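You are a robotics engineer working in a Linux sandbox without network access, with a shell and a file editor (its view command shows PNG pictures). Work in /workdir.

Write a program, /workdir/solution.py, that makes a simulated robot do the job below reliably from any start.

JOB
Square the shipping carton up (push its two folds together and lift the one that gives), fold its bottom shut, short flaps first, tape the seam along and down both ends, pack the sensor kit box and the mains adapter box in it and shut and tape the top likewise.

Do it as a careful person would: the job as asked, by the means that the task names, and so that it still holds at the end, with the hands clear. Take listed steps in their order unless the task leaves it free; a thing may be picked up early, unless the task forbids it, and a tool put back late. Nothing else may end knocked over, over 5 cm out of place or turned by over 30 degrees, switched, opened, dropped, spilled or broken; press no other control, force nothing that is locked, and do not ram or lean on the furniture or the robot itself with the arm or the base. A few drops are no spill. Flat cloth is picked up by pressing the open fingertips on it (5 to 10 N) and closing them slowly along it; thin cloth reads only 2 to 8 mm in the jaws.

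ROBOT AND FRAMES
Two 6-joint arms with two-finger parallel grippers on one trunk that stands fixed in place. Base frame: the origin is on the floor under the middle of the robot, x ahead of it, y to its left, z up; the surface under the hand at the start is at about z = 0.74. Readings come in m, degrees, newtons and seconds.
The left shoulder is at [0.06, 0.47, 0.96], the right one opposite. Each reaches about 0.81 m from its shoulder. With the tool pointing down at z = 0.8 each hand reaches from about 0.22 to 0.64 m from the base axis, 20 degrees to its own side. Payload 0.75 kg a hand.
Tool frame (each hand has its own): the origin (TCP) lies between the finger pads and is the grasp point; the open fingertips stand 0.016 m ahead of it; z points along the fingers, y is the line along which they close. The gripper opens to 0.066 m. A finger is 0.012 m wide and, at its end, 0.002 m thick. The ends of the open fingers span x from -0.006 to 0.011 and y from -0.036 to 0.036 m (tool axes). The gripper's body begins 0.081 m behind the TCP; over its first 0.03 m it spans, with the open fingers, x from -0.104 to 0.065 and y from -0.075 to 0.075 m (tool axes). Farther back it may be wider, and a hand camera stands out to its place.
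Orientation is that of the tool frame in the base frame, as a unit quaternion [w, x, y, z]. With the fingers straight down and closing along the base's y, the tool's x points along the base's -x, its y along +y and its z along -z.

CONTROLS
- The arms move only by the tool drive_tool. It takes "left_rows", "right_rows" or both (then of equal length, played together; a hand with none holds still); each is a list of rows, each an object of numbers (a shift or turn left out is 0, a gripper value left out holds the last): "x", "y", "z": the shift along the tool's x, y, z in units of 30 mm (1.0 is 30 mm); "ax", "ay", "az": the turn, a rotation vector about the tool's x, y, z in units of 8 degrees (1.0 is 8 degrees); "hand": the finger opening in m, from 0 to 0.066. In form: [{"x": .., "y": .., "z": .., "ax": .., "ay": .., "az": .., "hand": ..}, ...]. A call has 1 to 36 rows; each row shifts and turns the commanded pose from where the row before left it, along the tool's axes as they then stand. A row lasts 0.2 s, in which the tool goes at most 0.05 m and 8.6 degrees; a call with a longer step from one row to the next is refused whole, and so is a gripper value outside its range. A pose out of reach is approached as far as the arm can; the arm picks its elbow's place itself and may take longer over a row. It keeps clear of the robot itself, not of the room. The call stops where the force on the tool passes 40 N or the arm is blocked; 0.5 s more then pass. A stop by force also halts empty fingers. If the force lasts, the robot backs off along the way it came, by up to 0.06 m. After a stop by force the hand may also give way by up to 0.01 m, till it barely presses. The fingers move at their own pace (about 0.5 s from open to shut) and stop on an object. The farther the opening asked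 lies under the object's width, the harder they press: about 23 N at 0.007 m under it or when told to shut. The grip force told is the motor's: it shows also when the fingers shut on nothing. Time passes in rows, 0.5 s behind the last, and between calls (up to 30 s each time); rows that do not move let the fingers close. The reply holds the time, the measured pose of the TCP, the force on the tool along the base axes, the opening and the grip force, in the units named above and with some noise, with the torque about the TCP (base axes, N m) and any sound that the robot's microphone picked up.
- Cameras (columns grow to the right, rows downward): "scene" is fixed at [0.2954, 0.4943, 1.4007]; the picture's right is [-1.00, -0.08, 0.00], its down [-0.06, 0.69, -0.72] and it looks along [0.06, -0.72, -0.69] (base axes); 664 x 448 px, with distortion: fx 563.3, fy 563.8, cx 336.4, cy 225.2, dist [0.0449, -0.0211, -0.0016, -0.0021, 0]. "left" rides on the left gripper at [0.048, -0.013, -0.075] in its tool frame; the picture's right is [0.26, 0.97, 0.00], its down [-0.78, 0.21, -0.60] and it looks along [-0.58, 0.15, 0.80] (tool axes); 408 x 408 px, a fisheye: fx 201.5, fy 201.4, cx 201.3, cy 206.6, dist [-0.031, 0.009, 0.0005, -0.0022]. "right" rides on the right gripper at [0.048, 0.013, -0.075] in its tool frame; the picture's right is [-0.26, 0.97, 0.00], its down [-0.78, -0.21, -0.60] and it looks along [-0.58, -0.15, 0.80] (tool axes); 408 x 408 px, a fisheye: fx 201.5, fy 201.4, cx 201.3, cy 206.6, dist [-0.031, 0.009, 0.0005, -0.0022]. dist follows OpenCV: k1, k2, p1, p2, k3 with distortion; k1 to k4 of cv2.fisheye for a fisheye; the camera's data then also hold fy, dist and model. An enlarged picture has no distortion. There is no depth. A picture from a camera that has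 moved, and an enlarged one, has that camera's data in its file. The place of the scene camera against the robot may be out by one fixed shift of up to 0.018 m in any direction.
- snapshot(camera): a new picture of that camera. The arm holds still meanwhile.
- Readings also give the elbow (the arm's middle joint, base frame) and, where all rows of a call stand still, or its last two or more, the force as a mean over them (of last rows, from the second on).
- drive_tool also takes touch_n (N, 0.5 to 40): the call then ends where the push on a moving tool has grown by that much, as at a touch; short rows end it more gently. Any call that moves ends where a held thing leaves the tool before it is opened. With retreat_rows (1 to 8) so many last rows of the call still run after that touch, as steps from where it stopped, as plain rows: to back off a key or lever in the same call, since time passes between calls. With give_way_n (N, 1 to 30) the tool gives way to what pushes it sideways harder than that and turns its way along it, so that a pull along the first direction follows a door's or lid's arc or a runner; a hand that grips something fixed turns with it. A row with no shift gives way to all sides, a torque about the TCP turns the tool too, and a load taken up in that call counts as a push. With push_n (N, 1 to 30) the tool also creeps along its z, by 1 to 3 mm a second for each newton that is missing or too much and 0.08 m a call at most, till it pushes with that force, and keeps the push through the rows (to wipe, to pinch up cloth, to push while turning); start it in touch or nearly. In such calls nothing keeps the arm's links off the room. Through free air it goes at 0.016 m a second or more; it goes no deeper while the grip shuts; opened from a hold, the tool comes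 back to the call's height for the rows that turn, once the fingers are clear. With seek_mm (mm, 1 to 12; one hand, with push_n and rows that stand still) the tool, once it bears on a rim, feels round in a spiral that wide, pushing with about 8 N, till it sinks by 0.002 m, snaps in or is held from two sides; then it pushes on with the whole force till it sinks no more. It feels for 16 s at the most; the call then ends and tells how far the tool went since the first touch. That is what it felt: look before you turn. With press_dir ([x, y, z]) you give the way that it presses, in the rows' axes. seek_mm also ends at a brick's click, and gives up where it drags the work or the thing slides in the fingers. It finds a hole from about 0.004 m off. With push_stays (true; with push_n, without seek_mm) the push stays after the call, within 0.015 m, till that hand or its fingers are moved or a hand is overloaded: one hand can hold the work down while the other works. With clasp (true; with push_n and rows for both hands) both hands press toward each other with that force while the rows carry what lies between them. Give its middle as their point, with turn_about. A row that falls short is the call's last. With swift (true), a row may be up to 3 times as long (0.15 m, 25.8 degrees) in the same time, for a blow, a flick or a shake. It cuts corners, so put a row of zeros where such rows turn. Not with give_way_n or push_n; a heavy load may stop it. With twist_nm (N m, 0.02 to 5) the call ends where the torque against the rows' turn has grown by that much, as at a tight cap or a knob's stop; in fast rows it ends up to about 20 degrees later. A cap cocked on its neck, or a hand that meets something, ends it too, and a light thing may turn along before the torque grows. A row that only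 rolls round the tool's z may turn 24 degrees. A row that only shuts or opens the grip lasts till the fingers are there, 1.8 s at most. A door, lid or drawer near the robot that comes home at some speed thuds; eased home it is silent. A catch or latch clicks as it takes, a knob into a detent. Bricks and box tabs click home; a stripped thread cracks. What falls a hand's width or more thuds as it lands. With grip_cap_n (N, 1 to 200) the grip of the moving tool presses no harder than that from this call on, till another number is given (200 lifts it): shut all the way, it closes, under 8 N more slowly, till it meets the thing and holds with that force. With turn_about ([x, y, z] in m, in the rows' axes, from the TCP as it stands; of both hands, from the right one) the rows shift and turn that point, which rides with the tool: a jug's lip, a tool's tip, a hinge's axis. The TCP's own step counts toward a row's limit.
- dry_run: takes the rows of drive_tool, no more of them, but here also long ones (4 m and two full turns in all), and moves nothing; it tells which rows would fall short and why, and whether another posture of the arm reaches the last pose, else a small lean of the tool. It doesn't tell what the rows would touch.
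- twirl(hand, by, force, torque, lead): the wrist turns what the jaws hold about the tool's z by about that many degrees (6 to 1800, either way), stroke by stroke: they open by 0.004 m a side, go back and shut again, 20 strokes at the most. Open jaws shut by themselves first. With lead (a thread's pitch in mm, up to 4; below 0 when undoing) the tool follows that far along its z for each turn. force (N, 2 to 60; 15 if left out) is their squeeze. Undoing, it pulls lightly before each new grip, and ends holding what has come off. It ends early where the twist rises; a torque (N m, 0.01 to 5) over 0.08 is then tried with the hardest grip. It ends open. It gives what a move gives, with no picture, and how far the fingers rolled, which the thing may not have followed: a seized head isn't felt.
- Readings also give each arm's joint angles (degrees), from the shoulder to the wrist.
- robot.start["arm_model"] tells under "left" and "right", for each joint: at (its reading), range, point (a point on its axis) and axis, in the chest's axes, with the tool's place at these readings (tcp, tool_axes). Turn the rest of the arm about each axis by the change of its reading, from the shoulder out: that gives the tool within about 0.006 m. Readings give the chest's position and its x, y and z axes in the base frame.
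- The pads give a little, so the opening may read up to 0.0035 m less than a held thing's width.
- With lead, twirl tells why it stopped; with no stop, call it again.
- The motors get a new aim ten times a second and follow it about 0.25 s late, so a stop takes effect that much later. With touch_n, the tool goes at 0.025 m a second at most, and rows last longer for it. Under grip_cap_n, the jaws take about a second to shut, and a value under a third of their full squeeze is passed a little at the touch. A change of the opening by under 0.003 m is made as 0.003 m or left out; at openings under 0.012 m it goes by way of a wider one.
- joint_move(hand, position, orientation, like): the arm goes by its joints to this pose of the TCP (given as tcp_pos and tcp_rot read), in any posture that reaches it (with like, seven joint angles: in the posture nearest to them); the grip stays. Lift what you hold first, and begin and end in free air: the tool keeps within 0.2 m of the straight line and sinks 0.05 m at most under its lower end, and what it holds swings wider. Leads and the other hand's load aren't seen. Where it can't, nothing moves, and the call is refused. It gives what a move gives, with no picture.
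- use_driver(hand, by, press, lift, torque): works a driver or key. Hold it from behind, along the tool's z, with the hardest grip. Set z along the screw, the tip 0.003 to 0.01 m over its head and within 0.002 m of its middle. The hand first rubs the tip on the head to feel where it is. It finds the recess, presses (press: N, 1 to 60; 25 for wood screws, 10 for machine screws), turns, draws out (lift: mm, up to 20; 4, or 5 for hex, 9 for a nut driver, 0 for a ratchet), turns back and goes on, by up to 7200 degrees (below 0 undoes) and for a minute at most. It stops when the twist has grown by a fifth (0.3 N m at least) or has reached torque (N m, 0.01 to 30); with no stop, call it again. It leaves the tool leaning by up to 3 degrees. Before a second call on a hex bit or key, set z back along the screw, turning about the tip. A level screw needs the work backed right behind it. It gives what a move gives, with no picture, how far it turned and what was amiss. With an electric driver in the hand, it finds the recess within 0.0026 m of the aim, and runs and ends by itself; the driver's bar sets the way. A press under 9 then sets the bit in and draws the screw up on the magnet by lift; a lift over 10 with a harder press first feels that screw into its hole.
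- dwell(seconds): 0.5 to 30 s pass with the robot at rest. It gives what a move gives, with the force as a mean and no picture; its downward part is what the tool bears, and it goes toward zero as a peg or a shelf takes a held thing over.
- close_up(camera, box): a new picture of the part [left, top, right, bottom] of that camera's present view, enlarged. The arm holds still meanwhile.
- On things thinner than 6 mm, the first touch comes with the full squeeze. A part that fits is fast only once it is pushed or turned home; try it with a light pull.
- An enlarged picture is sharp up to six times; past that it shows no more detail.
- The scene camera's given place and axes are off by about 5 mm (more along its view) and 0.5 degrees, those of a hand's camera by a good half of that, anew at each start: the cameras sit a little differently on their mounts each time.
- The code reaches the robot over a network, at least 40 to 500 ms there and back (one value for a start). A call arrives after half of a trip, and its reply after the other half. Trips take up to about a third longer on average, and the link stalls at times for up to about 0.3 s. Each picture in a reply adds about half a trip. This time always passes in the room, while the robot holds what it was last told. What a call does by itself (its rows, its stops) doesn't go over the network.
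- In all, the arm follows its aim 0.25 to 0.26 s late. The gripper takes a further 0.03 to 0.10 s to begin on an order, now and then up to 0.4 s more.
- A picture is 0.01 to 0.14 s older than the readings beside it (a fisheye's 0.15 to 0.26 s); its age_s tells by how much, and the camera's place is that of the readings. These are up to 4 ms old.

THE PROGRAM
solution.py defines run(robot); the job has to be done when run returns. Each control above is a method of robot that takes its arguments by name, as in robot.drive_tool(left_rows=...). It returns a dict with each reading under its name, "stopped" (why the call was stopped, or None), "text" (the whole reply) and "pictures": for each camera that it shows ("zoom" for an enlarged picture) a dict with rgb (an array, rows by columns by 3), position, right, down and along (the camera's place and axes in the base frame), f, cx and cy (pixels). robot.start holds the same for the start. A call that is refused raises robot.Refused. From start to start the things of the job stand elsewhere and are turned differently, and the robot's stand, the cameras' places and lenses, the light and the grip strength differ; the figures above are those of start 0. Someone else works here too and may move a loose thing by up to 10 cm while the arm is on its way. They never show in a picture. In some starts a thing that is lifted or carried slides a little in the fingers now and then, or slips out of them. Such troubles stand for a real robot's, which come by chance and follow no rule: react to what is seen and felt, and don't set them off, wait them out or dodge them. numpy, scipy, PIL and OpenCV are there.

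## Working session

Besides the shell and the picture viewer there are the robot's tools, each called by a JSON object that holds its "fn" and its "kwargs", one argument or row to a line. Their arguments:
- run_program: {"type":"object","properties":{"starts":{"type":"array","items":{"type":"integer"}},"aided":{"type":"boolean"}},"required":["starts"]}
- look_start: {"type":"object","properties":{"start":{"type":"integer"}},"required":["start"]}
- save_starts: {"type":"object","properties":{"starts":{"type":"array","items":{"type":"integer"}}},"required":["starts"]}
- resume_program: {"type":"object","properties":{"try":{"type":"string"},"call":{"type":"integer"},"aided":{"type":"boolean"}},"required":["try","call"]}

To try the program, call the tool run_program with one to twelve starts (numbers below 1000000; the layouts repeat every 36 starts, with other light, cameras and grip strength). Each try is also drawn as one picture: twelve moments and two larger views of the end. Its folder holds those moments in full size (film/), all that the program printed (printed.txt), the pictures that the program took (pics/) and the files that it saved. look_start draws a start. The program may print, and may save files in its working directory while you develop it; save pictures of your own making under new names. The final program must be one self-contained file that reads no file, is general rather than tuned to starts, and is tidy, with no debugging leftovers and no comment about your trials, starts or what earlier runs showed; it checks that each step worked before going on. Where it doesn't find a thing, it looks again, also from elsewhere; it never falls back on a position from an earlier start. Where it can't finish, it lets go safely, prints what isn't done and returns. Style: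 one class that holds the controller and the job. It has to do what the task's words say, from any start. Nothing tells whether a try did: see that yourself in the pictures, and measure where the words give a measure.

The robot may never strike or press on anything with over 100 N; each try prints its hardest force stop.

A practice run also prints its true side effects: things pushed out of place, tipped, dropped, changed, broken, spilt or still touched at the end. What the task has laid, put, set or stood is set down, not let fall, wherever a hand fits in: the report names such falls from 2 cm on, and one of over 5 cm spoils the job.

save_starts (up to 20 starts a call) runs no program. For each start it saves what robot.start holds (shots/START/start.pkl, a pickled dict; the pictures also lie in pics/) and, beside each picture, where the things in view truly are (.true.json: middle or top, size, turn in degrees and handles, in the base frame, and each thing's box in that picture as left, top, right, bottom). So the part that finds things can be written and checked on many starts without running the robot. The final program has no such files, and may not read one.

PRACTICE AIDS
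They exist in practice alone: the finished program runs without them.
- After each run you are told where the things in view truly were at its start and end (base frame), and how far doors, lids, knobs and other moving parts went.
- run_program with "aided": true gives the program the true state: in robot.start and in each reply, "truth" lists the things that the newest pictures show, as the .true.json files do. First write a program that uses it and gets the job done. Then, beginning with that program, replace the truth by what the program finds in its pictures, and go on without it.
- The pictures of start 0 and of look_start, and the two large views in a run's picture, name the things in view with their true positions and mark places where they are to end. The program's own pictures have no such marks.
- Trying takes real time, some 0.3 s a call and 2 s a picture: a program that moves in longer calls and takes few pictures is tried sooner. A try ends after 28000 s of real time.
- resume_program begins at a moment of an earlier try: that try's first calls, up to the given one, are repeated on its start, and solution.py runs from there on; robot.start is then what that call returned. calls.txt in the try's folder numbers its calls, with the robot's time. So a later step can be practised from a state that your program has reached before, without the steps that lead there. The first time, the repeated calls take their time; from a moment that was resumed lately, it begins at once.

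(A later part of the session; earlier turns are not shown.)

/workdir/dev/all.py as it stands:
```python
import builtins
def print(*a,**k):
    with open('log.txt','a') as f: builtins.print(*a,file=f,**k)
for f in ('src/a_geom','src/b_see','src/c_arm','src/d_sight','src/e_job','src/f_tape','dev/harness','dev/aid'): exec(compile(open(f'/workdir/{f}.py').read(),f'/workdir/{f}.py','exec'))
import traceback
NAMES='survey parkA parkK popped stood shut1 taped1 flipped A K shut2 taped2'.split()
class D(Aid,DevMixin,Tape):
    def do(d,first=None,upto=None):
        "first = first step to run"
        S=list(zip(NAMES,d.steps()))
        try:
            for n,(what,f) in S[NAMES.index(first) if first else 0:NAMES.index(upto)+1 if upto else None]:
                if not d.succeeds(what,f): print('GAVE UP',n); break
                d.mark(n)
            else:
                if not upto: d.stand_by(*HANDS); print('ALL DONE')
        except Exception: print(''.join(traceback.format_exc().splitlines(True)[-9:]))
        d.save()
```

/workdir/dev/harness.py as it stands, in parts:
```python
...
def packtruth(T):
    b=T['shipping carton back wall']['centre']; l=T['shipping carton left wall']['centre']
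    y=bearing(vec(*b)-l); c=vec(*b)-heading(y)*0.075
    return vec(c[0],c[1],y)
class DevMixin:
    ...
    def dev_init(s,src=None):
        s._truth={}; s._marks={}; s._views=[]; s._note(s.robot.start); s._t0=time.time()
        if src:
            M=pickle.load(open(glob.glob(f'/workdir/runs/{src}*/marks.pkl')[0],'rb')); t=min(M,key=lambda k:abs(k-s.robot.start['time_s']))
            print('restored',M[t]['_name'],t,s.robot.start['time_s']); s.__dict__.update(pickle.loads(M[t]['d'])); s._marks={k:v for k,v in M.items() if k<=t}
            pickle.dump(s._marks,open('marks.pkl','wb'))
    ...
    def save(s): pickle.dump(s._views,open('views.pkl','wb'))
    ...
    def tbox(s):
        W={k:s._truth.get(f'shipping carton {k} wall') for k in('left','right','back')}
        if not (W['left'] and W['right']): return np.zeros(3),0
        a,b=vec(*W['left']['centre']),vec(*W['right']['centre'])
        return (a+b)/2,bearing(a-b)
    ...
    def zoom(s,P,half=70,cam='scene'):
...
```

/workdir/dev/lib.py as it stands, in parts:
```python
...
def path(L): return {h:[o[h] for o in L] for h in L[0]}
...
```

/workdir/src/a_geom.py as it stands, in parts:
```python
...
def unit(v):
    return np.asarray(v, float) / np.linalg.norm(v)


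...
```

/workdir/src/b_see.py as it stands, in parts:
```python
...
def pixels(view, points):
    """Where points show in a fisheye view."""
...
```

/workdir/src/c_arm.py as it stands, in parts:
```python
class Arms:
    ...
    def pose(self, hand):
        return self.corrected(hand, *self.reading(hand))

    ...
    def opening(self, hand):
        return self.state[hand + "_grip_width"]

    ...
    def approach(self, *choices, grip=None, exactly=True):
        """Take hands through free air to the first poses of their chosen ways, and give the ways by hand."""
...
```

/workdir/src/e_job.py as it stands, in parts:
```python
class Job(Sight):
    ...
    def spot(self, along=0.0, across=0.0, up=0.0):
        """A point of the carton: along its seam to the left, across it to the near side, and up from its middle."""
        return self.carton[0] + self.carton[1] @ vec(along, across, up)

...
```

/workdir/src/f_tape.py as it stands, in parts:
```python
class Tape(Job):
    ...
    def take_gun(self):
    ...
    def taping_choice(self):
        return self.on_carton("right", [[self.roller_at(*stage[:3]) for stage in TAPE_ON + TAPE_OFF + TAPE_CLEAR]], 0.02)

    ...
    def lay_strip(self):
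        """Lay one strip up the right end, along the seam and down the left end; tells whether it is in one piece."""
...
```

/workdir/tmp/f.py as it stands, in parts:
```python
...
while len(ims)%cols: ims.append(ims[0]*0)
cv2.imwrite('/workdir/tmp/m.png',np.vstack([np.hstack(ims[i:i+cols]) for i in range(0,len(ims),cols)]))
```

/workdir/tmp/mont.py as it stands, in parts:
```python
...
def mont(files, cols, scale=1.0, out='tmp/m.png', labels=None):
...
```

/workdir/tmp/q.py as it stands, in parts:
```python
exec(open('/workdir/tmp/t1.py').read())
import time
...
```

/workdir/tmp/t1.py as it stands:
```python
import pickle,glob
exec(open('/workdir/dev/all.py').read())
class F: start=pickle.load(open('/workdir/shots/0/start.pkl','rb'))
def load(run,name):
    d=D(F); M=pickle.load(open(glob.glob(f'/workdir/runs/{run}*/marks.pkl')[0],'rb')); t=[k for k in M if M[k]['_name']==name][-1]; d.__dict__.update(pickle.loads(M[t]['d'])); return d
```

View /workdir/runs/094_start1/film.png

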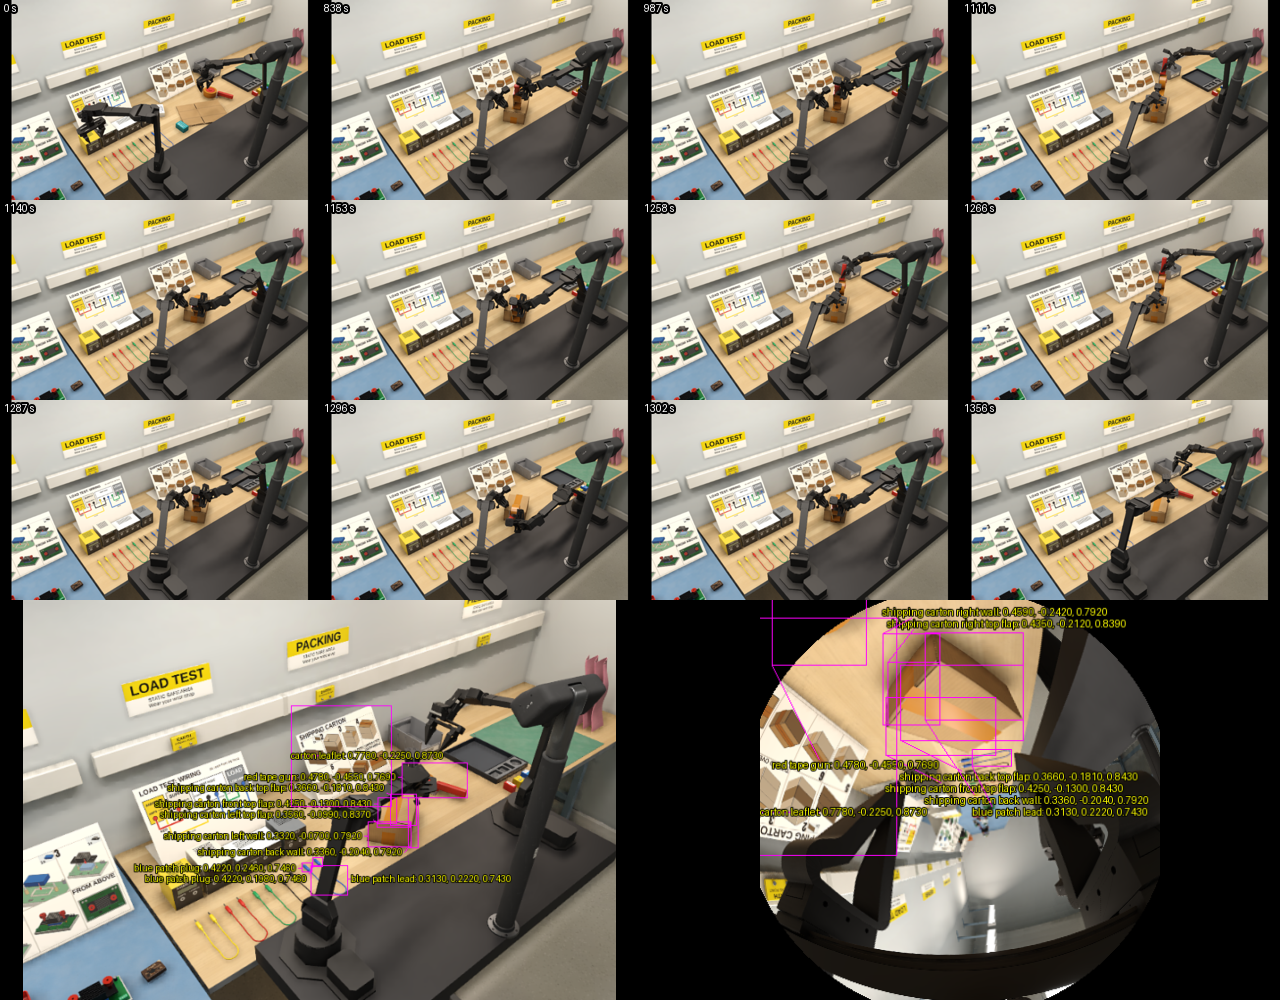

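```bash
cd /workdir && cat tmp/mont.py; ls runs/094_start1/pics | awk -F_ '{print $1"_"$2}' | grep -v scene | grep png | tr '\n' ' '; cat > tmp/ends.py <<'E'
import sys
exec(open('/workdir/tmp/t1.py').read())
run=sys.argv[1]; ns=list(map(int,sys.argv[2:]))
V=pickle.load(open(glob.glob(f'/workdir/runs/{run}/views.pkl')[0],'rb'))
out=[]
for v in V:
    if any(n-4<=v['n']<=n for n in ns):
        im=v['colour'][:,:,::-1]
        T=v['truth']; c=(vec(*T['shipping carton left wall']['centre'])+T['shipping carton right wall']['centre'])/2
        u=pixels(v,c[None]+Z*0.02)[0].astype(int); u=np.clip(u,90,318)
        im=cv2.resize(np.ascontiguousarray(im[u[1]-90:u[1]+90,u[0]-90:u[0]+90]),(400,400),interpolation=cv2.INTER_CUBIC)
        im=np.clip(im*1.5,0,255).astype('u1')
        cv2.putText(im,f"{v['n']} {v['hand']}",(5,20),0,0.6,(0,255,0),2); out.append(im)
while len(out)%4: out.append(out[0]*0)
cv2.imwrite('/workdir/tmp/m.png',np.vstack([np.hstack(out[i:i+4]) for i in range(0,len(out),4)]))
E
python -W ignore tmp/ends.py 094_start1 255 520 605
```

```text
import cv2, numpy as np, sys
def mont(files, cols, scale=1.0, out='tmp/m.png', labels=None):
    ims=[]
    for i,f in enumerate(files):
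        im=cv2.imread(f) if isinstance(f,str) else f.copy()
        im=cv2.resize(im,None,fx=scale,fy=scale,interpolation=cv2.INTER_AREA if scale<1 else cv2.INTER_CUBIC)
        if labels: cv2.putText(im,str(labels[i]),(5,20),0,0.6,(0,255,255),2)
        ims.append(im)
    h=max(i.shape[0] for i in ims); w=max(i.shape[1] for i in ims)
    rows=(len(ims)+cols-1)//cols
    M=np.zeros((rows*h,cols*w,3),np.uint8)
    for k,im in enumerate(ims):
        M[k//cols*h:k//cols*h+im.shape[0],k%cols*w:k%cols*w+im.shape[1]]=im
    cv2.imwrite(out,M)
000_left.png 000_right.png 003_left.png 006_left.png 009_right.png 011_right.png 014_right.png 016_right.png 020_left.png 023_left.png 025_left.png 034_right.png 058_left.png 079_right.png 092_right.png 126_left.png 129_right.png 145_left.png 147_right.png 165_left.png 167_right.png 185_left.png 187_right.png 202_left.png 204_right.png 208_right.png 226_right.png 289_left.png 291_right.png 306_left.png 308_right.png 321_left.png 323_right.png 337_left.png 339_right.png 353_left.png 355_right.png 361_left.png 377_left.png 379_left.png 381_right.png 386_left.png 404_left.png 406_left.png 408_right.png 436_left.png 438_right.png 458_left.png 460_right.png 467_left.png 469_right.png 482_left.png 484_right.png 488_right.png 502_right.png 565_left.png 567_right.png 569_left.png 571_right.png 577_right.png 589_right.png 651_left.png 653_right.png 655_left.png 657_right.png 661_right.png 680_right.png 743_left.png 745_right.png 747_left.png 749_right.png 753_right.png 769_right.png 833_left.png 835_right.png 837_left.png 839_right.png 
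```

View /workdir/tmp/m.png

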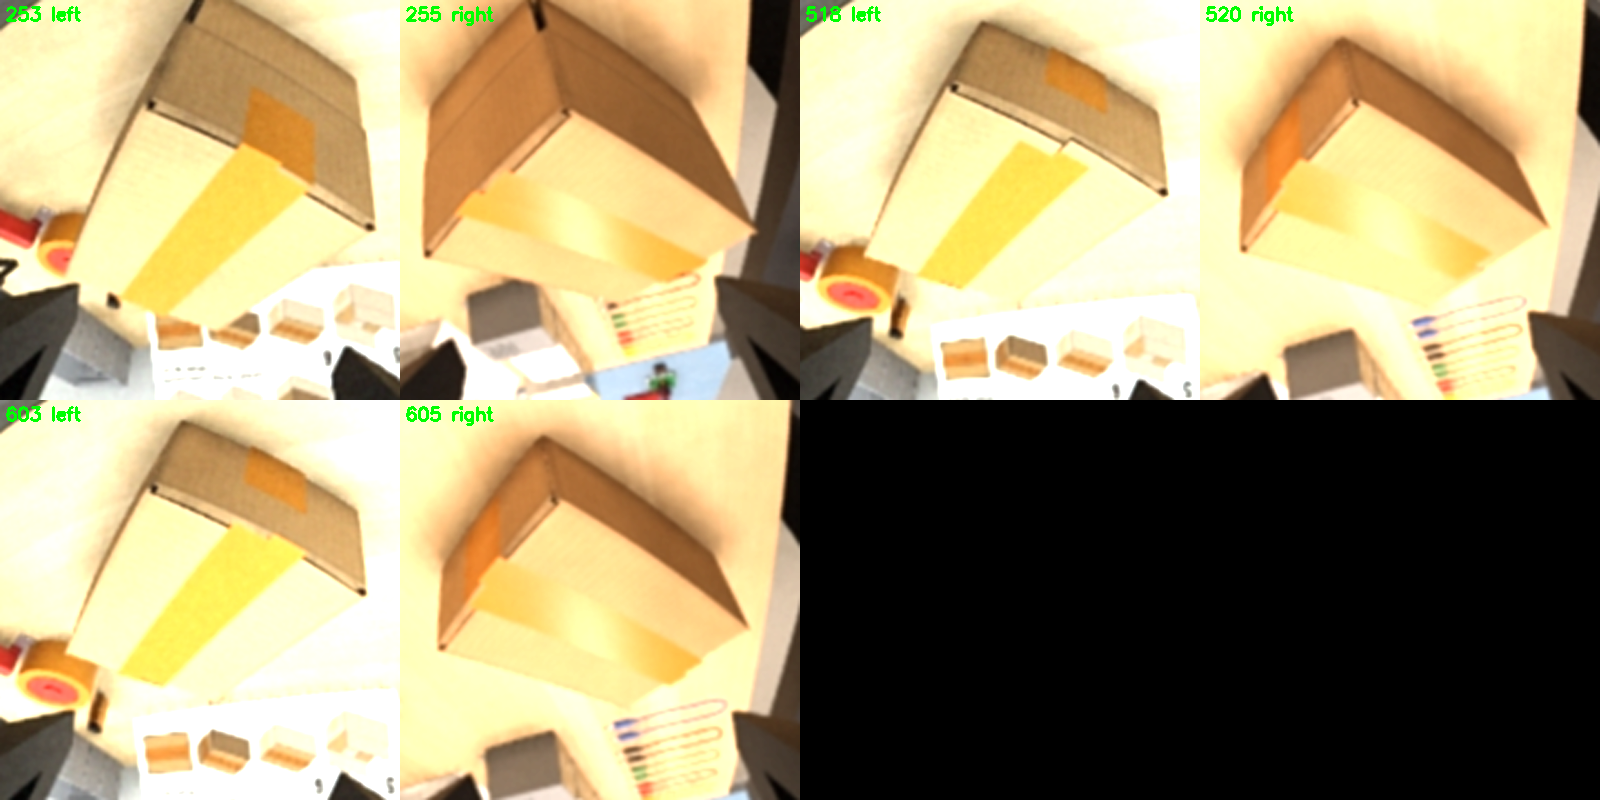

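```bash
cd /workdir && echo "--- 3"; grep -v "station" runs/094_start3/printed.txt | cut -c1-150 | sed -n '14,58p'; echo "--- 12"; grep -v "station\|roll" runs/094_start12/printed.txt | cut -c1-190 | sed -n '1,36p'
```

```text
--- 3
== MARK popped call 106 t=172.9 real=186
[122] inv true 377 2 89 7 0 0 0 0 | guess 13 -2 1 | fit 1 4 1 1 1 -2 1 0 [0.65 0.25]
== MARK stood call 122 t=217.9 real=239
[141] inv true 378 5 90 2 113 114 -1 -1 | guess -0 1 0 | fit -0 1 1 0 -1 -2 1 -3 [0.65 0.61]
== MARK short call 141 t=245.7 real=274
[159] inv true 384 8 85 3 94 95 24 48 | guess -6 -3 6 | fit 4 -7 1 -2 17 19 23 -1 [0.62 0.48]
== MARK shut1 call 159 t=274.2 real=301
[173] inv true 386 -150 127 2 94 95 24 48 | guess 4 -5 0 | fit 5 4 1 1 20 14 29 -3 [0.59 0.36]
== MARK carried call 173 t=301.2 real=327
   recheck tape gun [ 0.3738 -0.5409 15.7379] 0.88
   tape g err [15.  0.] 0.7
   in hand [ 0.4918  0.3752  3.9566 -0.3536 11.7917 -0.0051] 0.83
[195] roll -0.16 -0.012 -20 0 true [-156.  -26.  -29.] read [-157.   10.  -26.] F [ 3.  6. -6.] carton [ 1. 49.  1.] 2
[200] roll -0.135 -0.012 -20 0 true [-137.  -43.  -11.] read [-136.   -5.   -9.] F [-5. -6. -4.] carton [ 1. 49.  1.] 2
[202] roll -0.1213 -0.012 -20 0 true [-125.  -41.  -12.] read [-121.   -2.   -8.] F [-9. -5. -4.] carton [ 1. 49.  1.] 2
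[204] roll -0.1213 0.05 -20 0 true [-124.  -41.   48.] read [-117.   -1.   54.] F [-4.  0. -9.] carton [ 1. 49.  1.] 2
[206] roll -0.1213 0.069 -20 0 true [-119.  -41.   69.] read [-114.   -2.   74.] F [-0. -0. -8.] carton [ 1. 49.  1.] 2
[208] roll -0.105 0.07 -15 0 true [-117.  -39.   66.] read [-111.    1.   71.] F [-7. -5. -3.] carton [ 1. 49.  1.] 2
[210] roll -0.095 0.0648 -10 0 true [-110.  -37.   65.] read [-107.    2.   67.] F [-6. -4.  3.] carton [ 1. 49.  1.] 2
[212] roll -0.06 0.0648 0 0 true [-109.  -34.   65.] read [-82.   5.  67.] F [-8. -4.  4.] carton [13. 49.  1.] 1
[214] roll -0.02 0.0648 15 0 true [-112.  -43.   68.] read [-72.   5.  62.] F [-17.   4.  -8.] carton [17. 58.  1.] 0
[219] roll 0.07 0.0648 28 0 true [-109.  -84.   80.] read [ 9. -4. 63.] F [-17. -13.  -7.] carton [85. 76.  1.] -46
  !![220] stopped in row 10 (right hand): the arm was blocked; the commanded pose is now the measured one
[221] roll 0.097 0.0648 38 0 true [-106.  -87.   83.] read [ 6. -1. 67.] F [ 3. -4. -2.] carton [81. 85. -0.] -47
  !![222] stopped in row 15 (right hand): the arm was blocked; the commanded pose is now the measured one
[223] roll 0.111 0.065 46 0 true [-106.  -89.   74.] read [-1. -3. 67.] F [ 5. -2. -2.] carton [88. 83.  1.] -47
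  !![224] stopped in row 21 (right hand): the arm was blocked; the commanded pose is now the measured one
[225] roll 0.1218 0.054 53 0 true [-102.  -91.   89.] read [ 7. -7. 77.] F [11. -1.  2.] carton [92. 87.  1.] -49
  !![226] stopped in row 22 (right hand): the arm was blocked; the commanded pose is now the measured one
[227] roll 0.1213 0.047 58 0 true [-98. -95.  97.] read [  9. -12.  82.] F [12.  1.  5.] carton [94. 92.  1.] -51
  !![228] stopped in row 21 (right hand): the arm was blocked; the commanded pose is now the measured one
[229] roll 0.1213 0.035 62 0 true [ -98. -100.   98.] read [  9. -16.  81.] F [13. -1.  4.] carton [97. 94.  1.] -52
  !![230] stopped in row 23 (right hand): the arm was blocked; the commanded pose is now the measured one
[231] roll 0.1213 0.016 62 0 true [ -94. -104.   98.] read [ 13. -24.  79.] F [ 8. -0.  9.] carton [97. 99.  0.] -53
== MARK laid call 231 t=398.5 real=461
[233] roll 0.1213 0.007 62 0 true [ -91. -106.  109.] read [ 33. -25.  47.] F [-10. -16.  17.] carton [ 96. 101.  -1.] -54
[235] roll 0.1213 0.008 52 0 true [ -89. -101.   90.] read [ 46. -18.  44.] F [ 1. -9. 14.] carton [ 95. 102.  -1.] -54
[237] roll 0.1213 0.009 44 0 true [-83. -97.  76.] read [ 55. -17.  42.] F [ 2. -7. 14.] carton [ 95. 102.  -1.] -54
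[239] roll 0.1213 0.009 37 0 true [-75. -99.  72.] read [ 65. -21.  42.] F [ 2. -7. 17.] carton [ 95. 102.  -1.] -54
  !![240] stopped in row 7 (right hand): the arm was blocked; the commanded pose is now the measured one
[241] roll 0.155 0.014 38 0 true [ -67. -100.   71.] read [ 62. -30.  54.] F [2. 1. 9.] carton [ 97. 103.  -1.] -54
[243] roll 0.15 0.09 25 0 true [-37. -89.  77.] read [98. -9. 80.] F [ -6. -13.  -9.] carton [ 79. 137.   1.] -72
[246] roll -0.08 0.11 0 0 true [-106. -185.   63.] read [-70.   8.  85.] F [-3.  5. -8.] carton [ 89. 116.   1.] -59
[264] inv true 312 -70 65 2 94 95 23 19 | guess 79 -77 62 | fit -8 33 89 -2 21 15 67 69 [144.     0.57]
   tape [ 0.    0.    0.   -0.    0.    0.   -0.   -0.   -0.   -0.   -0.02  0.01  0.    0.  ]
--- 12
== MARK survey call 22 t=35.7 real=35
   recheck mains adapter box [  0.4441   0.0972 165.4376] 0.89
   mains  err [-3. -2.] -0.6
== MARK parkA call 40 t=69.2 real=65
   recheck sensor kit box [ 0.6005  0.1027 13.266 ] 0.74
   sensor err [-4.  1.] 0.3
== MARK parkK call 69 t=124.9 real=117
   recheck flat carton [  0.3895  -0.1753 -76.0419] 0.71
   flat c err [-2. -2.] 0.1 [ 0.3895 -0.1753] -76
   recheck flat carton [  0.3935  -0.0368 -91.3265] 0.66
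   flat c err [-2. -4.] 0.3 [ 0.3935 -0.0368] -91
== MARK lined call 83 t=154.7 real=149
  !![91] stopped in row 8 (left hand): the force on the tool passed its limit at 59 N (the readings are from after the stop); the commanded pose is now the measured one
Could not square the carton up: stopped in row 8 (left hand): the force on the tool passed its limit at 59 N.
   at call 91 170.2 ['square_up', 'lift_fold', 'go', 'play']
   recheck flat carton [  0.394   -0.0376 -91.4489] 0.66
   flat c err [-1. -5.] 0.2 [ 0.394  -0.0376] -91
== MARK lined call 100 t=182.5 real=171
[134] lyi true 387 -22 87 19 0 0 0 0 | guess 8 14 1 | fit -6 -1 0 -0 -1 -0 -2 -1 [0.67]
== MARK popped call 134 t=245.7 real=257
[149] inv true 391 2 91 3 0 0 0 0 | guess -1 -2 -1 | fit -3 -2 -0 0 2 -1 0 -4 [0.7  0.35]
== MARK stood call 149 t=291.5 real=301
[169] inv true 394 2 91 2 107 107 -1 -1 | guess -6 -1 0 | fit -3 -3 -0 0 -1 -2 3 -3 [0.67 0.62]
== MARK short call 169 t=323.5 real=329
[187] inv true 390 2 84 2 92 92 47 48 | guess 1 -3 7 | fit -2 -4 -0 1 5 10 -4 -1 [0.68 0.54]
== MARK shut1 call 187 t=354.7 real=358
[202] inv true 392 -150 129 3 92 92 47 48 | guess -3 -5 -2 | fit -3 -1 -0 0 -2 10 3 -2 [0.71 0.3 ]
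== MARK carried call 202 t=385.0 real=389
   recheck tape gun [ 0.3406 -0.5024  2.5577] 0.9
   tape g err [ 1. -2.] 0.6
  !![212] heard: thud / stopped in row 5 (right hand): the held thing left the tool; the commanded pose is now the measured one
Could not tape its bottom: stopped in row 5 (right hand): the held thing left the tool; the commanded pose is now the measured one.
   at call 212 411.9 ['tape', 'lay_strip', 'approach', 'swing', 'play']
[226] inv true 384 -135 130 3 92 92 47 48 | guess 6 -15 -1 | fit -2 -2 -0 0 -2 10 3 -2 [0.71 0.71]
[242] inv true 414 -132 134 2 92 92 47 48 | guess 2 -3 -2 | fit -2 -2 -0 0 -2 0 2 -2 [0.7  0.65]
== MARK carried call 242 t=458.9 real=467
```

```bash
cd /workdir && echo "--- 30"; grep -v "station\|roll " runs/094_start30/printed.txt | cut -c1-150 | sed -n '1,62p'; echo; head -20 runs/094_start0/printed.txt | cut -c1-120 | grep -v MARK;  head -14 runs/094_start7/printed.txt | cut -c1-120| grep -v MARK
```

```text
--- 30
== MARK survey call 22 t=33.7 real=45
   recheck mains adapter box [ 0.3071  0.1166 67.6081] 0.83
   mains  err [-2. -0.] -0.4
== MARK parkA call 37 t=65.8 real=74
   recheck sensor kit box [  0.491    0.1691 126.7355] 0.13
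   recheck sensor kit box [  0.4305   0.1266 135.2039] 0.97
   sensor err [-2. -0.] 0.2
== MARK parkK call 61 t=108.3 real=119
   recheck flat carton [   0.4593   -0.154  -114.1244] 0.67
   flat c err [ 2. -3.] -0.1 [ 0.4593 -0.154 ] -114
   recheck flat carton [  0.3958  -0.0299 -91.7678] 0.63
   flat c err [-1. -4.] 0.1 [ 0.3958 -0.0299] -92
== MARK lined call 75 t=137.4 real=152
[108] lyi true 392 -10 87 23 0 0 0 0 | guess 5 10 1 | fit -3 -3 -0 -1 -2 -0 -1 -1 [0.68]
== MARK popped call 108 t=197.5 real=234
[123] inv true 386 3 90 6 0 0 0 0 | guess 5 -3 -0 | fit -3 -0 -0 1 1 -2 0 -4 [0.68 0.26]
== MARK stood call 123 t=244.3 real=298
[141] inv true 388 2 89 2 112 112 -1 -1 | guess -6 1 1 | fit -1 -2 0 -0 -1 -2 3 -4 [0.65 0.58]
== MARK short call 141 t=272.4 real=329
[159] inv true 391 1 79 3 95 95 47 48 | guess -4 -1 10 | fit 0 -3 -0 -0 12 8 -5 -1 [0.69 0.54]
== MARK shut1 call 159 t=301.9 real=358
[174] inv true 391 -152 129 2 95 95 47 48 | guess -1 -4 -2 | fit -0 0 0 -0 -2 -2 -1 -1 [0.7  0.29]
== MARK carried call 174 t=328.4 real=386
   recheck tape gun [ 0.3897 -0.5554 31.4797] 0.9
   tape g err [ 3. -1.] -0.5
   in hand [ 0.5027  0.6461  2.9965  0.2623 12.2449 -0.1667] 0.86
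== MARK laid call 236 t=421.3 real=514
  !![241] heard: snap
[264] inv true 390 -151 129 2 95 95 90 90 | guess 0 -0 -0 | fit -1 -1 -0 -0 -3 -2 -3 -2 [0.56 0.54]
   tape [0.5  0.54 0.53 0.56 0.56 0.59 0.57 0.59 0.56 0.56 0.54 0.55 0.51 0.49]
== MARK taped1 call 264 t=480.6 real=594
[280] inv true 384 -1 91 3 95 95 90 90 | guess 6 1 -1 | fit 2 -3 -1 -0 -3 -3 -31 -17 [0.65 0.21]
[295] upr true 380 0 87 -3 0 0 1 0 | guess 10 0 3 | fit -1 -1 -0 1 1 -2 -2 -2 [0.69 0.57]
== MARK flipped call 295 t=554.1 real=672
[310] upr true 376 4 88 -3 0 0 -26 -30 | guess 3 -5 -1 | fit 2 -2 -0 1 -0 1 0 0 [0.74 0.64]
   recheck mains adapter box [ 0.1017  0.077  60.1441] 0.93
   mains  err [-2. -1.] 0.1
   recheck mains adapter box [  0.3797  -0.0554 176.7183] 0.67
[330] upr true 376 4 88 -3 0 0 -26 -30 | guess 2 -2 -0 | fit 2 -1 0 1 -1 1 -0 0 [0.74 0.74]
== MARK A call 330 t=612.3 real=727
   recheck sensor kit box [ 0.0852 -0.0224 69.0488] 0.78
   sensor err [-2. -1.] 0.0
Could not pack the sensor kit box: the sensor kit box doesn't go down into the carton.
   at call 348 648.9 ['pack', 'require']
[362] upr true 376 4 88 -3 0 0 -25 -30 | guess 2 -1 0 | fit 1 -2 0 1 -0 1 0 0 [0.72 0.72]
   recheck sensor kit box [  0.0905  -0.0224 119.869 ] 0.88
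   sensor err [-2. -0.] -0.1
Could not pack the sensor kit box: the sensor kit box doesn't go down into the carton.
   at call 381 704.8 ['pack', 'require']
[395] upr true 368 8 92 -3 0 0 -25 -30 | guess 9 -7 -5 | fit 2 -3 -0 1 -0 2 0 -0 [0.73 0.73]
   recheck sensor kit box [  0.089   -0.0205 120.4803] 0.95
   sensor err [-3. -1.] -0.5
Could not pack the sensor kit box: the sensor kit box doesn't go down into the carton.
   at call 414 764.5 ['pack', 'require']
[430] upr true 363 10 95 -3 0 0 -25 -30 | guess 7 -5 -3 | fit 1 -2 -0 0 -2 2 0 0 [0.71 0.71]
[444] upr true 390 1 90 -3 0 0 -25 -30 | guess 1 -1 0 | fit 2 -2 -0 1 -2 1 -0 0 [0.73 0.69]
   recheck sensor kit box [  0.0895  -0.0203 150.435 ] 0.94
   sensor err [-3. -1.] -0.6
   recheck sensor kit box [  0.395   -0.0043 180.6316] 0.77
[472] upr true 390 -4 89 -3 0 0 -25 -30 | guess 2 3 0 | fit 1 -1 0 1 0 1 0 -0 [0.75 0.75]
== MARK K call 472 t=858.6 real=987
[499] upr true 390 -8 87 -2 94 89 50 -30 | guess 1 3 3 | fit -0 -2 -0 0 -0 1 -1 1 [0.72 0.56 0.57]

   recheck mains adapter box [ 0.3222  0.0773 46.5259] 0.2
   recheck mains adapter box [ 0.3959  0.0812 43.0026] 0.89
   mains  err [-0.  1.] 0.0
   recheck sensor kit box [ 0.4739  0.0267 49.5319] 0.87
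   sensor err [-3.  1.] -0.5
   recheck flat carton [  0.333   -0.2023 -80.3767] 0.64
   flat c err [-2.  5.] -0.3 [ 0.333  -0.2023] -80
   recheck flat carton [  0.3893  -0.0388 -89.0234] 0.62
   flat c err [-2.  4.] 0.0 [ 0.3893 -0.0388] -89
[110] lyi true 398 -29 92 16 0 -0 0 0 | guess -9 20 -1 | fit -4 1 -1 1 -2 -1 -0 -1 [0.7]
[125] inv true 383 -2 96 8 0 -0 0 0 | guess 7 2 -6 | fit -7 5 -1 -0 2 -1 1 -1 [0.66 0.28]
[145] inv true 385 3 96 3 106 107 -1 -1 | guess -9 0 -0 | fit -4 2 -1 -1 -1 -2 4 -3 [0.67 0.64]
[163] inv true 481 -28 94 2 96 96 1 31 | guess -100 33 1 | fit -2 3 -2 1 6 16 3 -36 [44.    0.54]
   recheck mains adapter box [  0.5707  -0.0827 168.7558] 0.9
   mains  err [1. 3.] -0.2
   recheck sensor kit box [  0.5242   0.0919 112.5969] 0.92
   sensor err [2. 5.] 0.6
   recheck flat carton [  0.407   -0.1803 -87.2942] 0.63
   flat c err [9. 7.] 0.1 [ 0.407  -0.1803] -87
   recheck flat carton [  0.387   -0.032  -90.6531] 0.62
   flat c err [ 2. 10.] 1.3 [ 0.387 -0.032] -91
[121] lyi true 384 -20 87 18 0 0 0 0 | guess 3 18 2 | fit -3 6 -0 -0 -1 2 6 -2 [0.69]
```

```bash
cd /workdir && ls runs/094_start12/film runs/094_start30/film | tr '\n' ' '; grep -n "" runs/094_start12/calls.txt | sed -n '203,216p' | cut -c1-200; grep -n "" runs/094_start30/calls.txt | sed -n '628,636p' | cut -c1-200; python - <<'E'
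import pickle,sys
sys.path.insert(0,'tmp')
from mont import mont
ims=[];L=[]
for r,ns in (('094_start12',(205,226)),('094_start30',(632,650))):
    V=pickle.load(open(f'runs/{r}/views.pkl','rb'))
    last=None
    for v in V:
        g=v['truth'].get('red tape gun')
        if g and ns[0]-10<=v['n']<=ns[1]+60:
            k=(g['centre'],g['yaw'],g.get('tilt'),g['handles'])
            if k!=last: print(r,v['n'],k); last=k
    vs=[v for v in V if ns[0]<v['n']<ns[1] and v['hand']=='right'][:3]
    ims+=[v['colour'][:,:,::-1].copy() for v in vs]; L+=[f"{r[4:]} {v['n']}" for v in vs]
mont(ims,3,1.0,labels=L)
E
```

```text
runs/094_start12/film: 00_0s.png 01_26s.png 02_66s.png 03_91s.png 04_132s.png 05_168s.png 06_234s.png 07_301s.png 08_418s.png 09_515s.png 10_673s.png 11_721s.png  runs/094_start30/film: 00_0s.png 01_177s.png 02_384s.png 03_428s.png 04_584s.png 05_1005s.png 06_1067s.png 07_1083s.png 08_1103s.png 09_1113s.png 10_1122s.png 11_1209s.png 203:203 393.3 s drive_tool
204:204 394.4 s drive_tool
205:205 394.6 s snapshot
206:206 396.1 s drive_tool
207:207 397.4 s drive_tool
208:208 398.6 s drive_tool
209:209 399.7 s drive_tool
210:210 401.8 s drive_tool
211:211 410.0 s drive_tool
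212:212 411.9 s drive_tool
213:213 413.2 s drive_tool
214:214 415.9 s drive_tool
215:215 416.1 s snapshot
216:216 417.8 s drive_tool
628:628 1129.7 s drive_tool
629:629 1133.7 s drive_tool
630:630 1133.8 s snapshot
631:631 1135.4 s drive_tool
632:632 1143.5 s drive_tool
633:633 1145.4 s drive_tool
634:634 1146.6 s drive_tool
635:635 1147.9 s drive_tool
636:636 1149.2 s drive_tool
094_start12 200 ([0.433, -0.479, 0.769], 2.0, 0, [[0.34, -0.5, 0.769]])
094_start12 215 ([0.499, -0.414, 0.789], 102.0, 90, [[0.518, -0.505, 0.772]])
094_start12 248 ([0.503, -0.411, 0.791], 103.0, 88, [[0.525, -0.502, 0.774]])
094_start12 250 ([0.503, -0.411, 0.789], 104.0, 90, [[0.526, -0.502, 0.772]])
094_start12 254 ([0.503, -0.411, 0.789], 105.0, 90, [[0.526, -0.502, 0.772]])
094_start30 642 ([0.499, -0.487, 0.769], 73.0, 0, [[0.488, -0.581, 0.769]])
```

View /workdir/tmp/m.png

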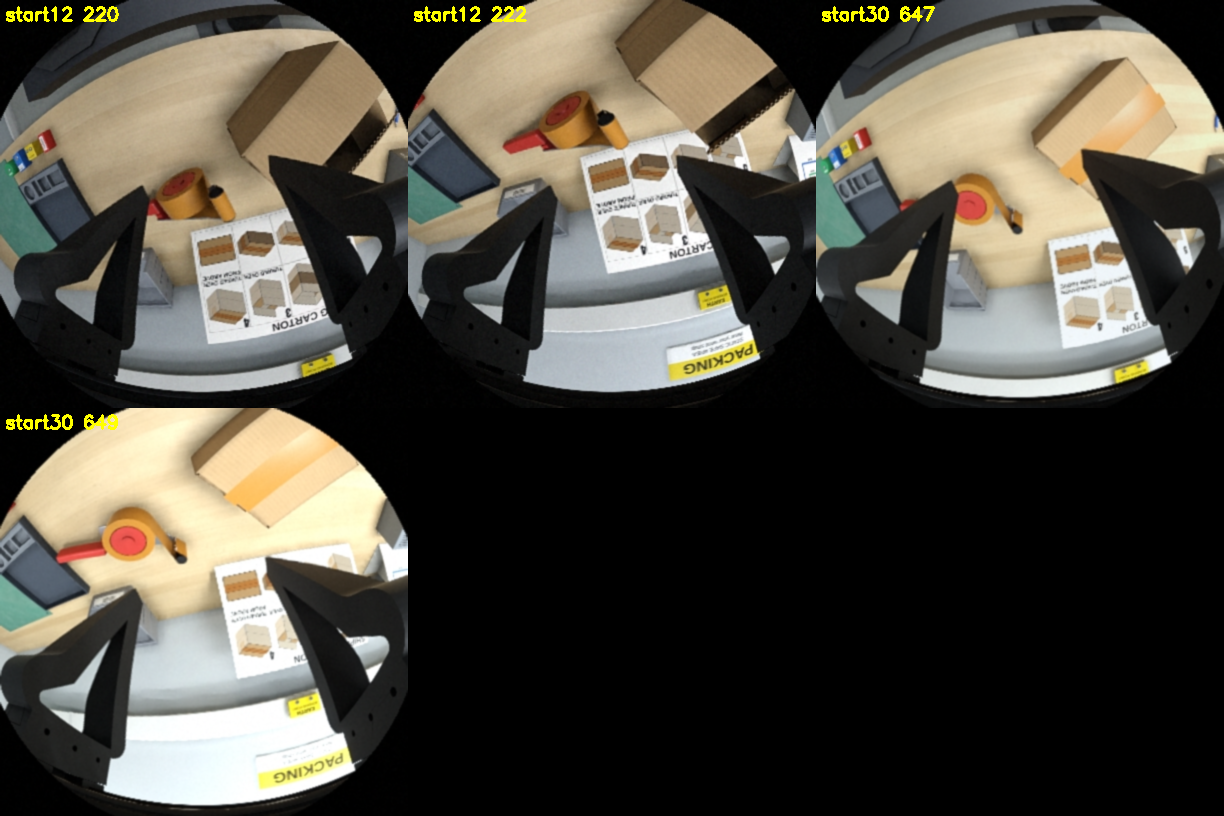

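```bash
cd /workdir && cat > solution.py <<'E'
exec(open('/workdir/dev/all.py').read())
def run(robot):
    d=D(robot); d.dev_init('094_start12')
    d.take_gun()
    call=d.call
    def rel(tag):
        call('snapshot',camera='scene'); g=d.T('red tape gun'); p,R=d.pose('right'); H=vec(*g['handles'][0]); G=R@GUN_TOOL.T
        b=unit(vec(*g['centre'])-H)
        print(tag,d.state['time_s'],'tcp',p.round(3),'toolz',R[:,2].round(2),'H in gun frame',((H-p)@G*1000).round(),'dir',(b@G).round(2),'centre',g['centre'],'w',d.opening('right'),d.state['right_gripper_force'],'F',d.state['right_force'],'carton',d.tbox()[0].round(3))
    rel('lifted')
    def chunked(name,**k):
        if name=='drive_tool' and 'right_rows' in k and len(k['right_rows'])>6:
            rows=k['right_rows']
            for i in range(0,len(rows),6):
                r=call(name,right_rows=rows[i:i+6]); rel(f'row {i+6}')
                if r['stopped']: break
            return r
        return call(name,**k)
    d.call=chunked
    try: d.approach(d.taping_choice(), exactly=False)
    except Trouble as t: print(t)
E
```

```text
(no output)
```

{"fn": "resume_program", "kwargs": {
  "try": "094_start12",
  "call": 202,
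  "aided": true
}}

```text
start 12: the program ran to its end; ended at 421 s after 25 calls; force stops 1, the hardest at 59 N; side effects: pk node is still touched; pk adapter is still touched; picture: runs/095_start12/film.png
truly, at the start (base frame, m): shipping carton middle [0.373, -0.101, 0.742], turned -76.0 degrees; sensor kit box middle [0.672, 0.113, 0.76], turned 12.0 degrees; shipping carton inside top [0.33, -0.111, 0.818], turned -76.0 degrees; mains adapter box middle [0.447, 0.099, 0.76], turned 166.0 degrees; shipping carton back wall middle [0.409, -0.246, 0.751], turned to 178.0 degrees (shut 90.0, open 0.0); shipping carton back bottom flap middle [0.323, -0.268, 0.751], turned to 0.0 degrees (shut 90.0, open 0.0); shipping carton right wall middle [0.416, -0.276, 0.744], turned to 2.0 degrees (shut 90.0, open 0.0); shipping carton right bottom flap middle [0.334, -0.296, 0.744], turned to -0.0 degrees (shut 90.0, open 0.0); shipping carton front bottom flap middle [0.287, -0.122, 0.742], turned to 0.0 degrees (shut 90.0, open 0.0); shipping carton back top flap middle [0.495, -0.225, 0.751], turned to 0.0 degrees (shut 90.0, open 0.0); shipping carton left wall middle [0.366, -0.072, 0.748], turned to 2.0 degrees (shut 90.0, open 0.0); shipping carton left bottom flap middle [0.283, -0.092, 0.748], turned to 0.0 degrees (shut 90.0, open 0.0); shipping carton right top flap middle [0.499, -0.255, 0.744], turned to -0.0 degrees (shut 90.0, open 0.0); shipping carton front top flap middle [0.459, -0.08, 0.742], turned to 0.0 degrees (shut 90.0, open 0.0); shipping carton left top flap middle [0.448, -0.051, 0.748], turned to 0.0 degrees (shut 90.0, open 0.0); blue patch lead middle [0.313, 0.272, 0.743]
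truly, at the end (base frame, m): shipping carton middle [0.308, -0.166, 0.866], turned -56.0 degrees; sensor kit box middle [0.092, -0.023, 0.853], turned -30.0 degrees; shipping carton inside top [0.372, -0.122, 0.911], turned -56.0 degrees; mains adapter box middle [0.103, 0.08, 0.853], turned 150.0 degrees; shipping carton left bottom flap middle [0.334, -0.069, 0.912], turned to 92.1 degrees (shut 90.0, open 0.0); shipping carton front bottom flap middle [0.331, -0.15, 0.943], turned to 46.6 degrees (shut 90.0, open 0.0); shipping carton left wall middle [0.314, -0.037, 0.866], turned to 87.4 degrees (shut 90.0, open 0.0); shipping carton back bottom flap middle [0.415, -0.101, 0.943], turned to 48.1 degrees (shut 90.0, open 0.0); shipping carton right bottom flap middle [0.413, -0.181, 0.912], turned to 91.8 degrees (shut 90.0, open 0.0); shipping carton back wall middle [0.439, -0.085, 0.866], turned to 92.6 degrees (shut 90.0, open 0.0); shipping carton right wall middle [0.434, -0.213, 0.866], turned to 87.4 degrees (shut 90.0, open 0.0); shipping carton left top flap middle [0.314, -0.037, 0.782], turned to 0.0 degrees (shut 90.0, open 0.0); shipping carton front top flap middle [0.308, -0.166, 0.778], turned to -1.1 degrees (shut 90.0, open 0.0); red tape gun middle [0.406, -0.439, 0.768], turned 118.0 degrees; shipping carton back top flap middle [0.438, -0.085, 0.778], turned to 1.1 degrees (shut 90.0, open 0.0); shipping carton right top flap middle [0.433, -0.214, 0.782], turned to 0.0 degrees (shut 90.0, open 0.0)
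truly, parts that move: shipping carton back wall turns from 90 (shut) to 0 (open) degrees: 178 at the start, 50.4 to 178 on the way, 92.6 at the end; shipping carton back bottom flap turns from 90 (shut) to 0 (open) degrees: 0 at the start, -1.5 to 90.4 on the way, 48.1 at the end; shipping carton right wall turns from 90 (shut) to 0 (open) degrees: 2 at the start, 2 to 129.6 on the way, 87.4 at the end; shipping carton right bottom flap turns from 90 (shut) to 0 (open) degrees: -0 at the start, -0 to 172 on the way, 91.8 at the end; shipping carton front bottom flap turns from 90 (shut) to 0 (open) degrees: 0 at the start, -1.5 to 90.4 on the way, 46.6 at the end; shipping carton back top flap turns from 90 (shut) to 0 (open) degrees: 0 at the start, -2.3 to 4.4 on the way, 1.1 at the end; shipping carton left wall turns from 90 (shut) to 0 (open) degrees: 2 at the start, 2 to 129.6 on the way, 87.4 at the end; shipping carton left bottom flap turns from 90 (shut) to 0 (open) degrees: 0 at the start, 0 to 172 on the way, 92.1 at the end
```

```bash
cd /workdir && cat runs/095*/log.txt
```

```text
restored carried 385.0 385.2
   recheck tape gun [ 0.3409 -0.5023  2.5693] 0.9
   tape g err [ 1. -2.] 0.6
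lifted 404.1 tcp [ 0.374 -0.498  0.861] toolz [ 0.6   0.14 -0.78] H in gun frame [-35.   1.  14.] dir [ 0.96  0.18 -0.2 ] centre [0.426, -0.469, 0.856] w 0.0217 28.3 F [0.3, 1.1, -6.1] carton [ 0.392 -0.15   0.866]
row 6 407.2 tcp [ 0.431 -0.482  0.915] toolz [ 0.68  0.24 -0.69] H in gun frame [-35.  -1.  10.] dir [ 0.95  0.19 -0.25] centre [0.469, -0.438, 0.901] w 0.0217 29.2 F [-1.4, -0.3, -6.0] carton [ 0.392 -0.15   0.866]
row 12 409.5 tcp [ 0.469 -0.462  0.97 ] toolz [ 0.71  0.33 -0.62] H in gun frame [-35.  -1.  10.] dir [ 0.95  0.18 -0.26] centre [0.493, -0.411, 0.949] w 0.0217 29.4 F [1.6, 0.1, -7.7] carton [ 0.392 -0.15   0.866]
row 18 411.8 tcp [ 0.495 -0.442  1.027] toolz [ 0.7   0.42 -0.58] H in gun frame [-35.  -0.   9.] dir [ 0.95  0.18 -0.26] centre [0.506, -0.393, 0.996] w 0.0217 29.3 F [1.1, 0.1, -6.1] carton [ 0.392 -0.15   0.866]
row 24 414.0 tcp [ 0.507 -0.426  1.081] toolz [ 0.68  0.47 -0.57] H in gun frame [-35.   0.   9.] dir [ 0.95  0.19 -0.25] centre [0.511, -0.386, 1.036] w 0.0217 29.0 F [1.3, -0.1, -8.4] carton [ 0.392 -0.15   0.866]
row 30 416.4 tcp [ 0.511 -0.415  1.134] toolz [ 0.66  0.48 -0.58] H in gun frame [-35.  -0.   8.] dir [ 0.95  0.19 -0.25] centre [0.516, -0.39, 1.08] w 0.0217 28.9 F [0.0, -0.7, -6.9] carton [ 0.392 -0.15   0.866]
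row 36 418.6 tcp [ 0.507 -0.409  1.185] toolz [ 0.66  0.45 -0.6 ] H in gun frame [-36.   0.   8.] dir [ 0.95  0.19 -0.25] centre [0.519, -0.4, 1.127] w 0.0217 28.6 F [1.0, -0.8, -7.2] carton [ 0.392 -0.15   0.866]
  !![226] heard: thud / stopped in row 5 (right hand): the held thing left the tool; the commanded pose is now the measured one
row 6 420.6 tcp [ 0.539 -0.374  1.098] toolz [ 0.55  0.58 -0.6 ] H in gun frame [282. 196. 161.] dir [ 0.33 -0.92 -0.21] centre [0.406, -0.438, 0.769] w 0.0 22.4 F [0.7, -1.1, 1.9] carton [ 0.374 -0.125  0.866]
stopped in row 5 (right hand): the held thing left the tool; the commanded pose is now the measured one
```

```bash
cd /workdir && cat > solution.py <<'E'
exec(open('/workdir/dev/all.py').read())
def run(robot):
    d=D(robot); d.dev_init('094_start1'); d.verbose=('roll',)
    d.take_gun()
    note=d.note; ims=[]
    def n2(tag):
        note(tag)
        if tag.startswith('roll'):
            a=float(tag.split()[1]); up=float(tag.split()[2])
            if a>0.09 and up<0.08:
                z=d.zoom(d.spot(0.115,0,0.03),45)['rgb']; cv2.imwrite(f'z{len(ims):02d}.png',z[:,:,::-1]); 
                r=d.call('snapshot',camera='right')['pictures']['right']['rgb']; cv2.imwrite(f'r{len(ims):02d}.png',r[:,:,::-1]); ims.append(tag)
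            if a<-0.12 and a>-0.14:
                r=d.call('snapshot',camera='right')['pictures']['right']['rgb']; cv2.imwrite(f's{d._n}.png',r[:,:,::-1])
    d.note=n2
    d.lay_strip(); d.cut()
    z=d.zoom(d.spot(0.115,0,0.03),45)['rgb']; cv2.imwrite(f'z{len(ims):02d}.png',z[:,:,::-1])
    d.save()
E
```

```text
(no output)
```

{"fn": "resume_program", "kwargs": {
  "try": "094_start1",
  "call": 438,
  "aided": true
}}

```text
start 1: the program crashed; ended at 776 s after 1 calls; force stops 2, the hardest at 44 N; side effects: pk gun is still touched; picture: runs/096_start1/film.png
truly, at the start (base frame, m): sensor kit box middle [0.577, 0.056, 0.76], turned 149.0 degrees; shipping carton inside top [0.36, -0.11, 0.818], turned -115.0 degrees; mains adapter box middle [0.334, 0.047, 0.76], turned 2.0 degrees; shipping carton back wall middle [0.337, -0.264, 0.751], turned to 178.0 degrees (shut 90.0, open 0.0); shipping carton left wall middle [0.414, -0.102, 0.748], turned to 2.0 degrees (shut 90.0, open 0.0); shipping carton back bottom flap middle [0.257, -0.227, 0.751], turned to 0.0 degrees (shut 90.0, open 0.0); shipping carton front bottom flap middle [0.32, -0.091, 0.742], turned to 0.0 degrees (shut 90.0, open 0.0); shipping carton back top flap middle [0.417, -0.302, 0.751], turned to 0.0 degrees (shut 90.0, open 0.0); shipping carton front top flap middle [0.481, -0.167, 0.742], turned to 0.0 degrees (shut 90.0, open 0.0); shipping carton left bottom flap middle [0.337, -0.065, 0.748], turned to 0.0 degrees (shut 90.0, open 0.0); shipping carton left top flap middle [0.49, -0.138, 0.748], turned to 0.0 degrees (shut 90.0, open 0.0); burnt power module middle [0.34, 0.84, 0.749], turned -84.0 degrees; red tape gun middle [0.473, -0.444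, 0.769], turned 22.0 degrees; long thumb nut middle [0.34, 0.956, 0.797], turned -90.0 degrees; green patch plug middle [0.422, 0.454, 0.746], turned -90.0 degrees; green patch lead middle [0.313, 0.43, 0.743]
truly, at the end (base frame, m): sensor kit box middle [0.392, -0.144, 0.765], turned -146.0 degrees; mains adapter box middle [0.43, -0.192, 0.767], turned -145.0 degrees; red tape gun middle [0.479, -0.449, 0.769], turned 21.0 degrees; shipping carton right wall middle [0.45, -0.234, 0.792], turned to 87.4 degrees (shut 90.0, open 0.0); shipping carton left top flap middle [0.351, -0.089, 0.837], turned to 93.3 degrees (shut 90.0, open 0.0); shipping carton back top flap middle [0.353, -0.176, 0.866], turned to 52.7 degrees (shut 90.0, open 0.0); shipping carton right top flap middle [0.427, -0.203, 0.84], turned to 88.8 degrees (shut 90.0, open 0.0); shipping carton left wall middle [0.327, -0.059, 0.792], turned to 87.4 degrees (shut 90.0, open 0.0); shipping carton front top flap middle [0.428, -0.115, 0.87], turned to 45.6 degrees (shut 90.0, open 0.0); shipping carton back wall middle [0.328, -0.193, 0.792], turned to 92.6 degrees (shut 90.0, open 0.0); shipping carton back bottom flap middle [0.359, -0.171, 0.742], turned to 90.0 degrees (shut 90.0, open 0.0); fuse pack middle [0.269, -0.722, 0.757], turned 178.0 degrees; earthing block middle [0.267, -0.785, 0.759], turned -94.0 degrees; kit case middle [0.479, -0.828, 0.753], turned -180.0 degrees; blue patch lead middle [0.313, 0.222, 0.743]; reject bin middle [0.775, -0.67, 0.79], turned -93.0 degrees
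truly, parts that move: shipping carton back wall turns from 90 (shut) to 0 (open) degrees: 178 at the start, 46.5 to 178 on the way, 92.6 at the end; shipping carton left wall turns from 90 (shut) to 0 (open) degrees: 2 at the start, 2 to 133.5 on the way, 87.4 at the end; shipping carton back bottom flap turns from 90 (shut) to 0 (open) degrees: 0 at the start, -1.4 to 90.4 on the way, 90 at the end; shipping carton front bottom flap turns from 90 (shut) to 0 (open) degrees: 0 at the start, -1.4 to 90.4 on the way, 90 at the end; shipping carton back top flap turns from 90 (shut) to 0 (open) degrees: 0 at the start, -54.5 to 90.7 on the way, 52.7 at the end; shipping carton front top flap turns from 90 (shut) to 0 (open) degrees: 0 at the start, -58.3 to 90.3 on the way, 45.6 at the end; shipping carton left bottom flap turns from 90 (shut) to 0 (open) degrees: 0 at the start, 0 to 172 on the way, 89.7 at the end; shipping carton left top flap turns from 90 (shut) to 0 (open) degrees: 0 at the start, 0 to 172 on the way, 93.3 at the end
Traceback (most recent call last):
  File "solution.py", line 4, in run
    d.take_gun()
    ~~~~~~~~~~^^
  File "/workdir/src/f_tape.py", line 32, in take_gun
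    self.approach(self.gun_choice(*self.things[GUN]), grip=0.06)
    ~~~~~~~~~~~~~^^^^^^^^^^^^^^^^^^^^^^^^^^^^^^^^^^^^^^^^^^^^^^^
  File "/workdir/src/c_arm.py", line 279, in approach
    self.swing(hand, self.inverse(hand, way[0], bend), grip)
    ~~~~~~~~~~^^^^^^^^^^^^^^^^^^^^^^^^^^^^^^^^^^^^^^^^^^^^^^
  File "/workdir/src/c_arm.py", line 292, in swing
    self.play({hand: path}, None if grip is None else {hand: grip}, {hand: np.zeros(3)})
    ~~~~~~~~~^^^^^^^^^^^^^^^^^^^^^^^^^^^^^^^^^^^^^^^^^^^^^^^^^^^^^^^^^^^^^^^^^^^^^^^^^^^
  File "/workdir/src/c_arm.py", line 245, in play
    raise Trouble(reply["stopped"].partition(" (the")[0])
<run_path>.Trouble: stopped in row 27 (right hand): the force on the tool passed its limit at 44 N
```

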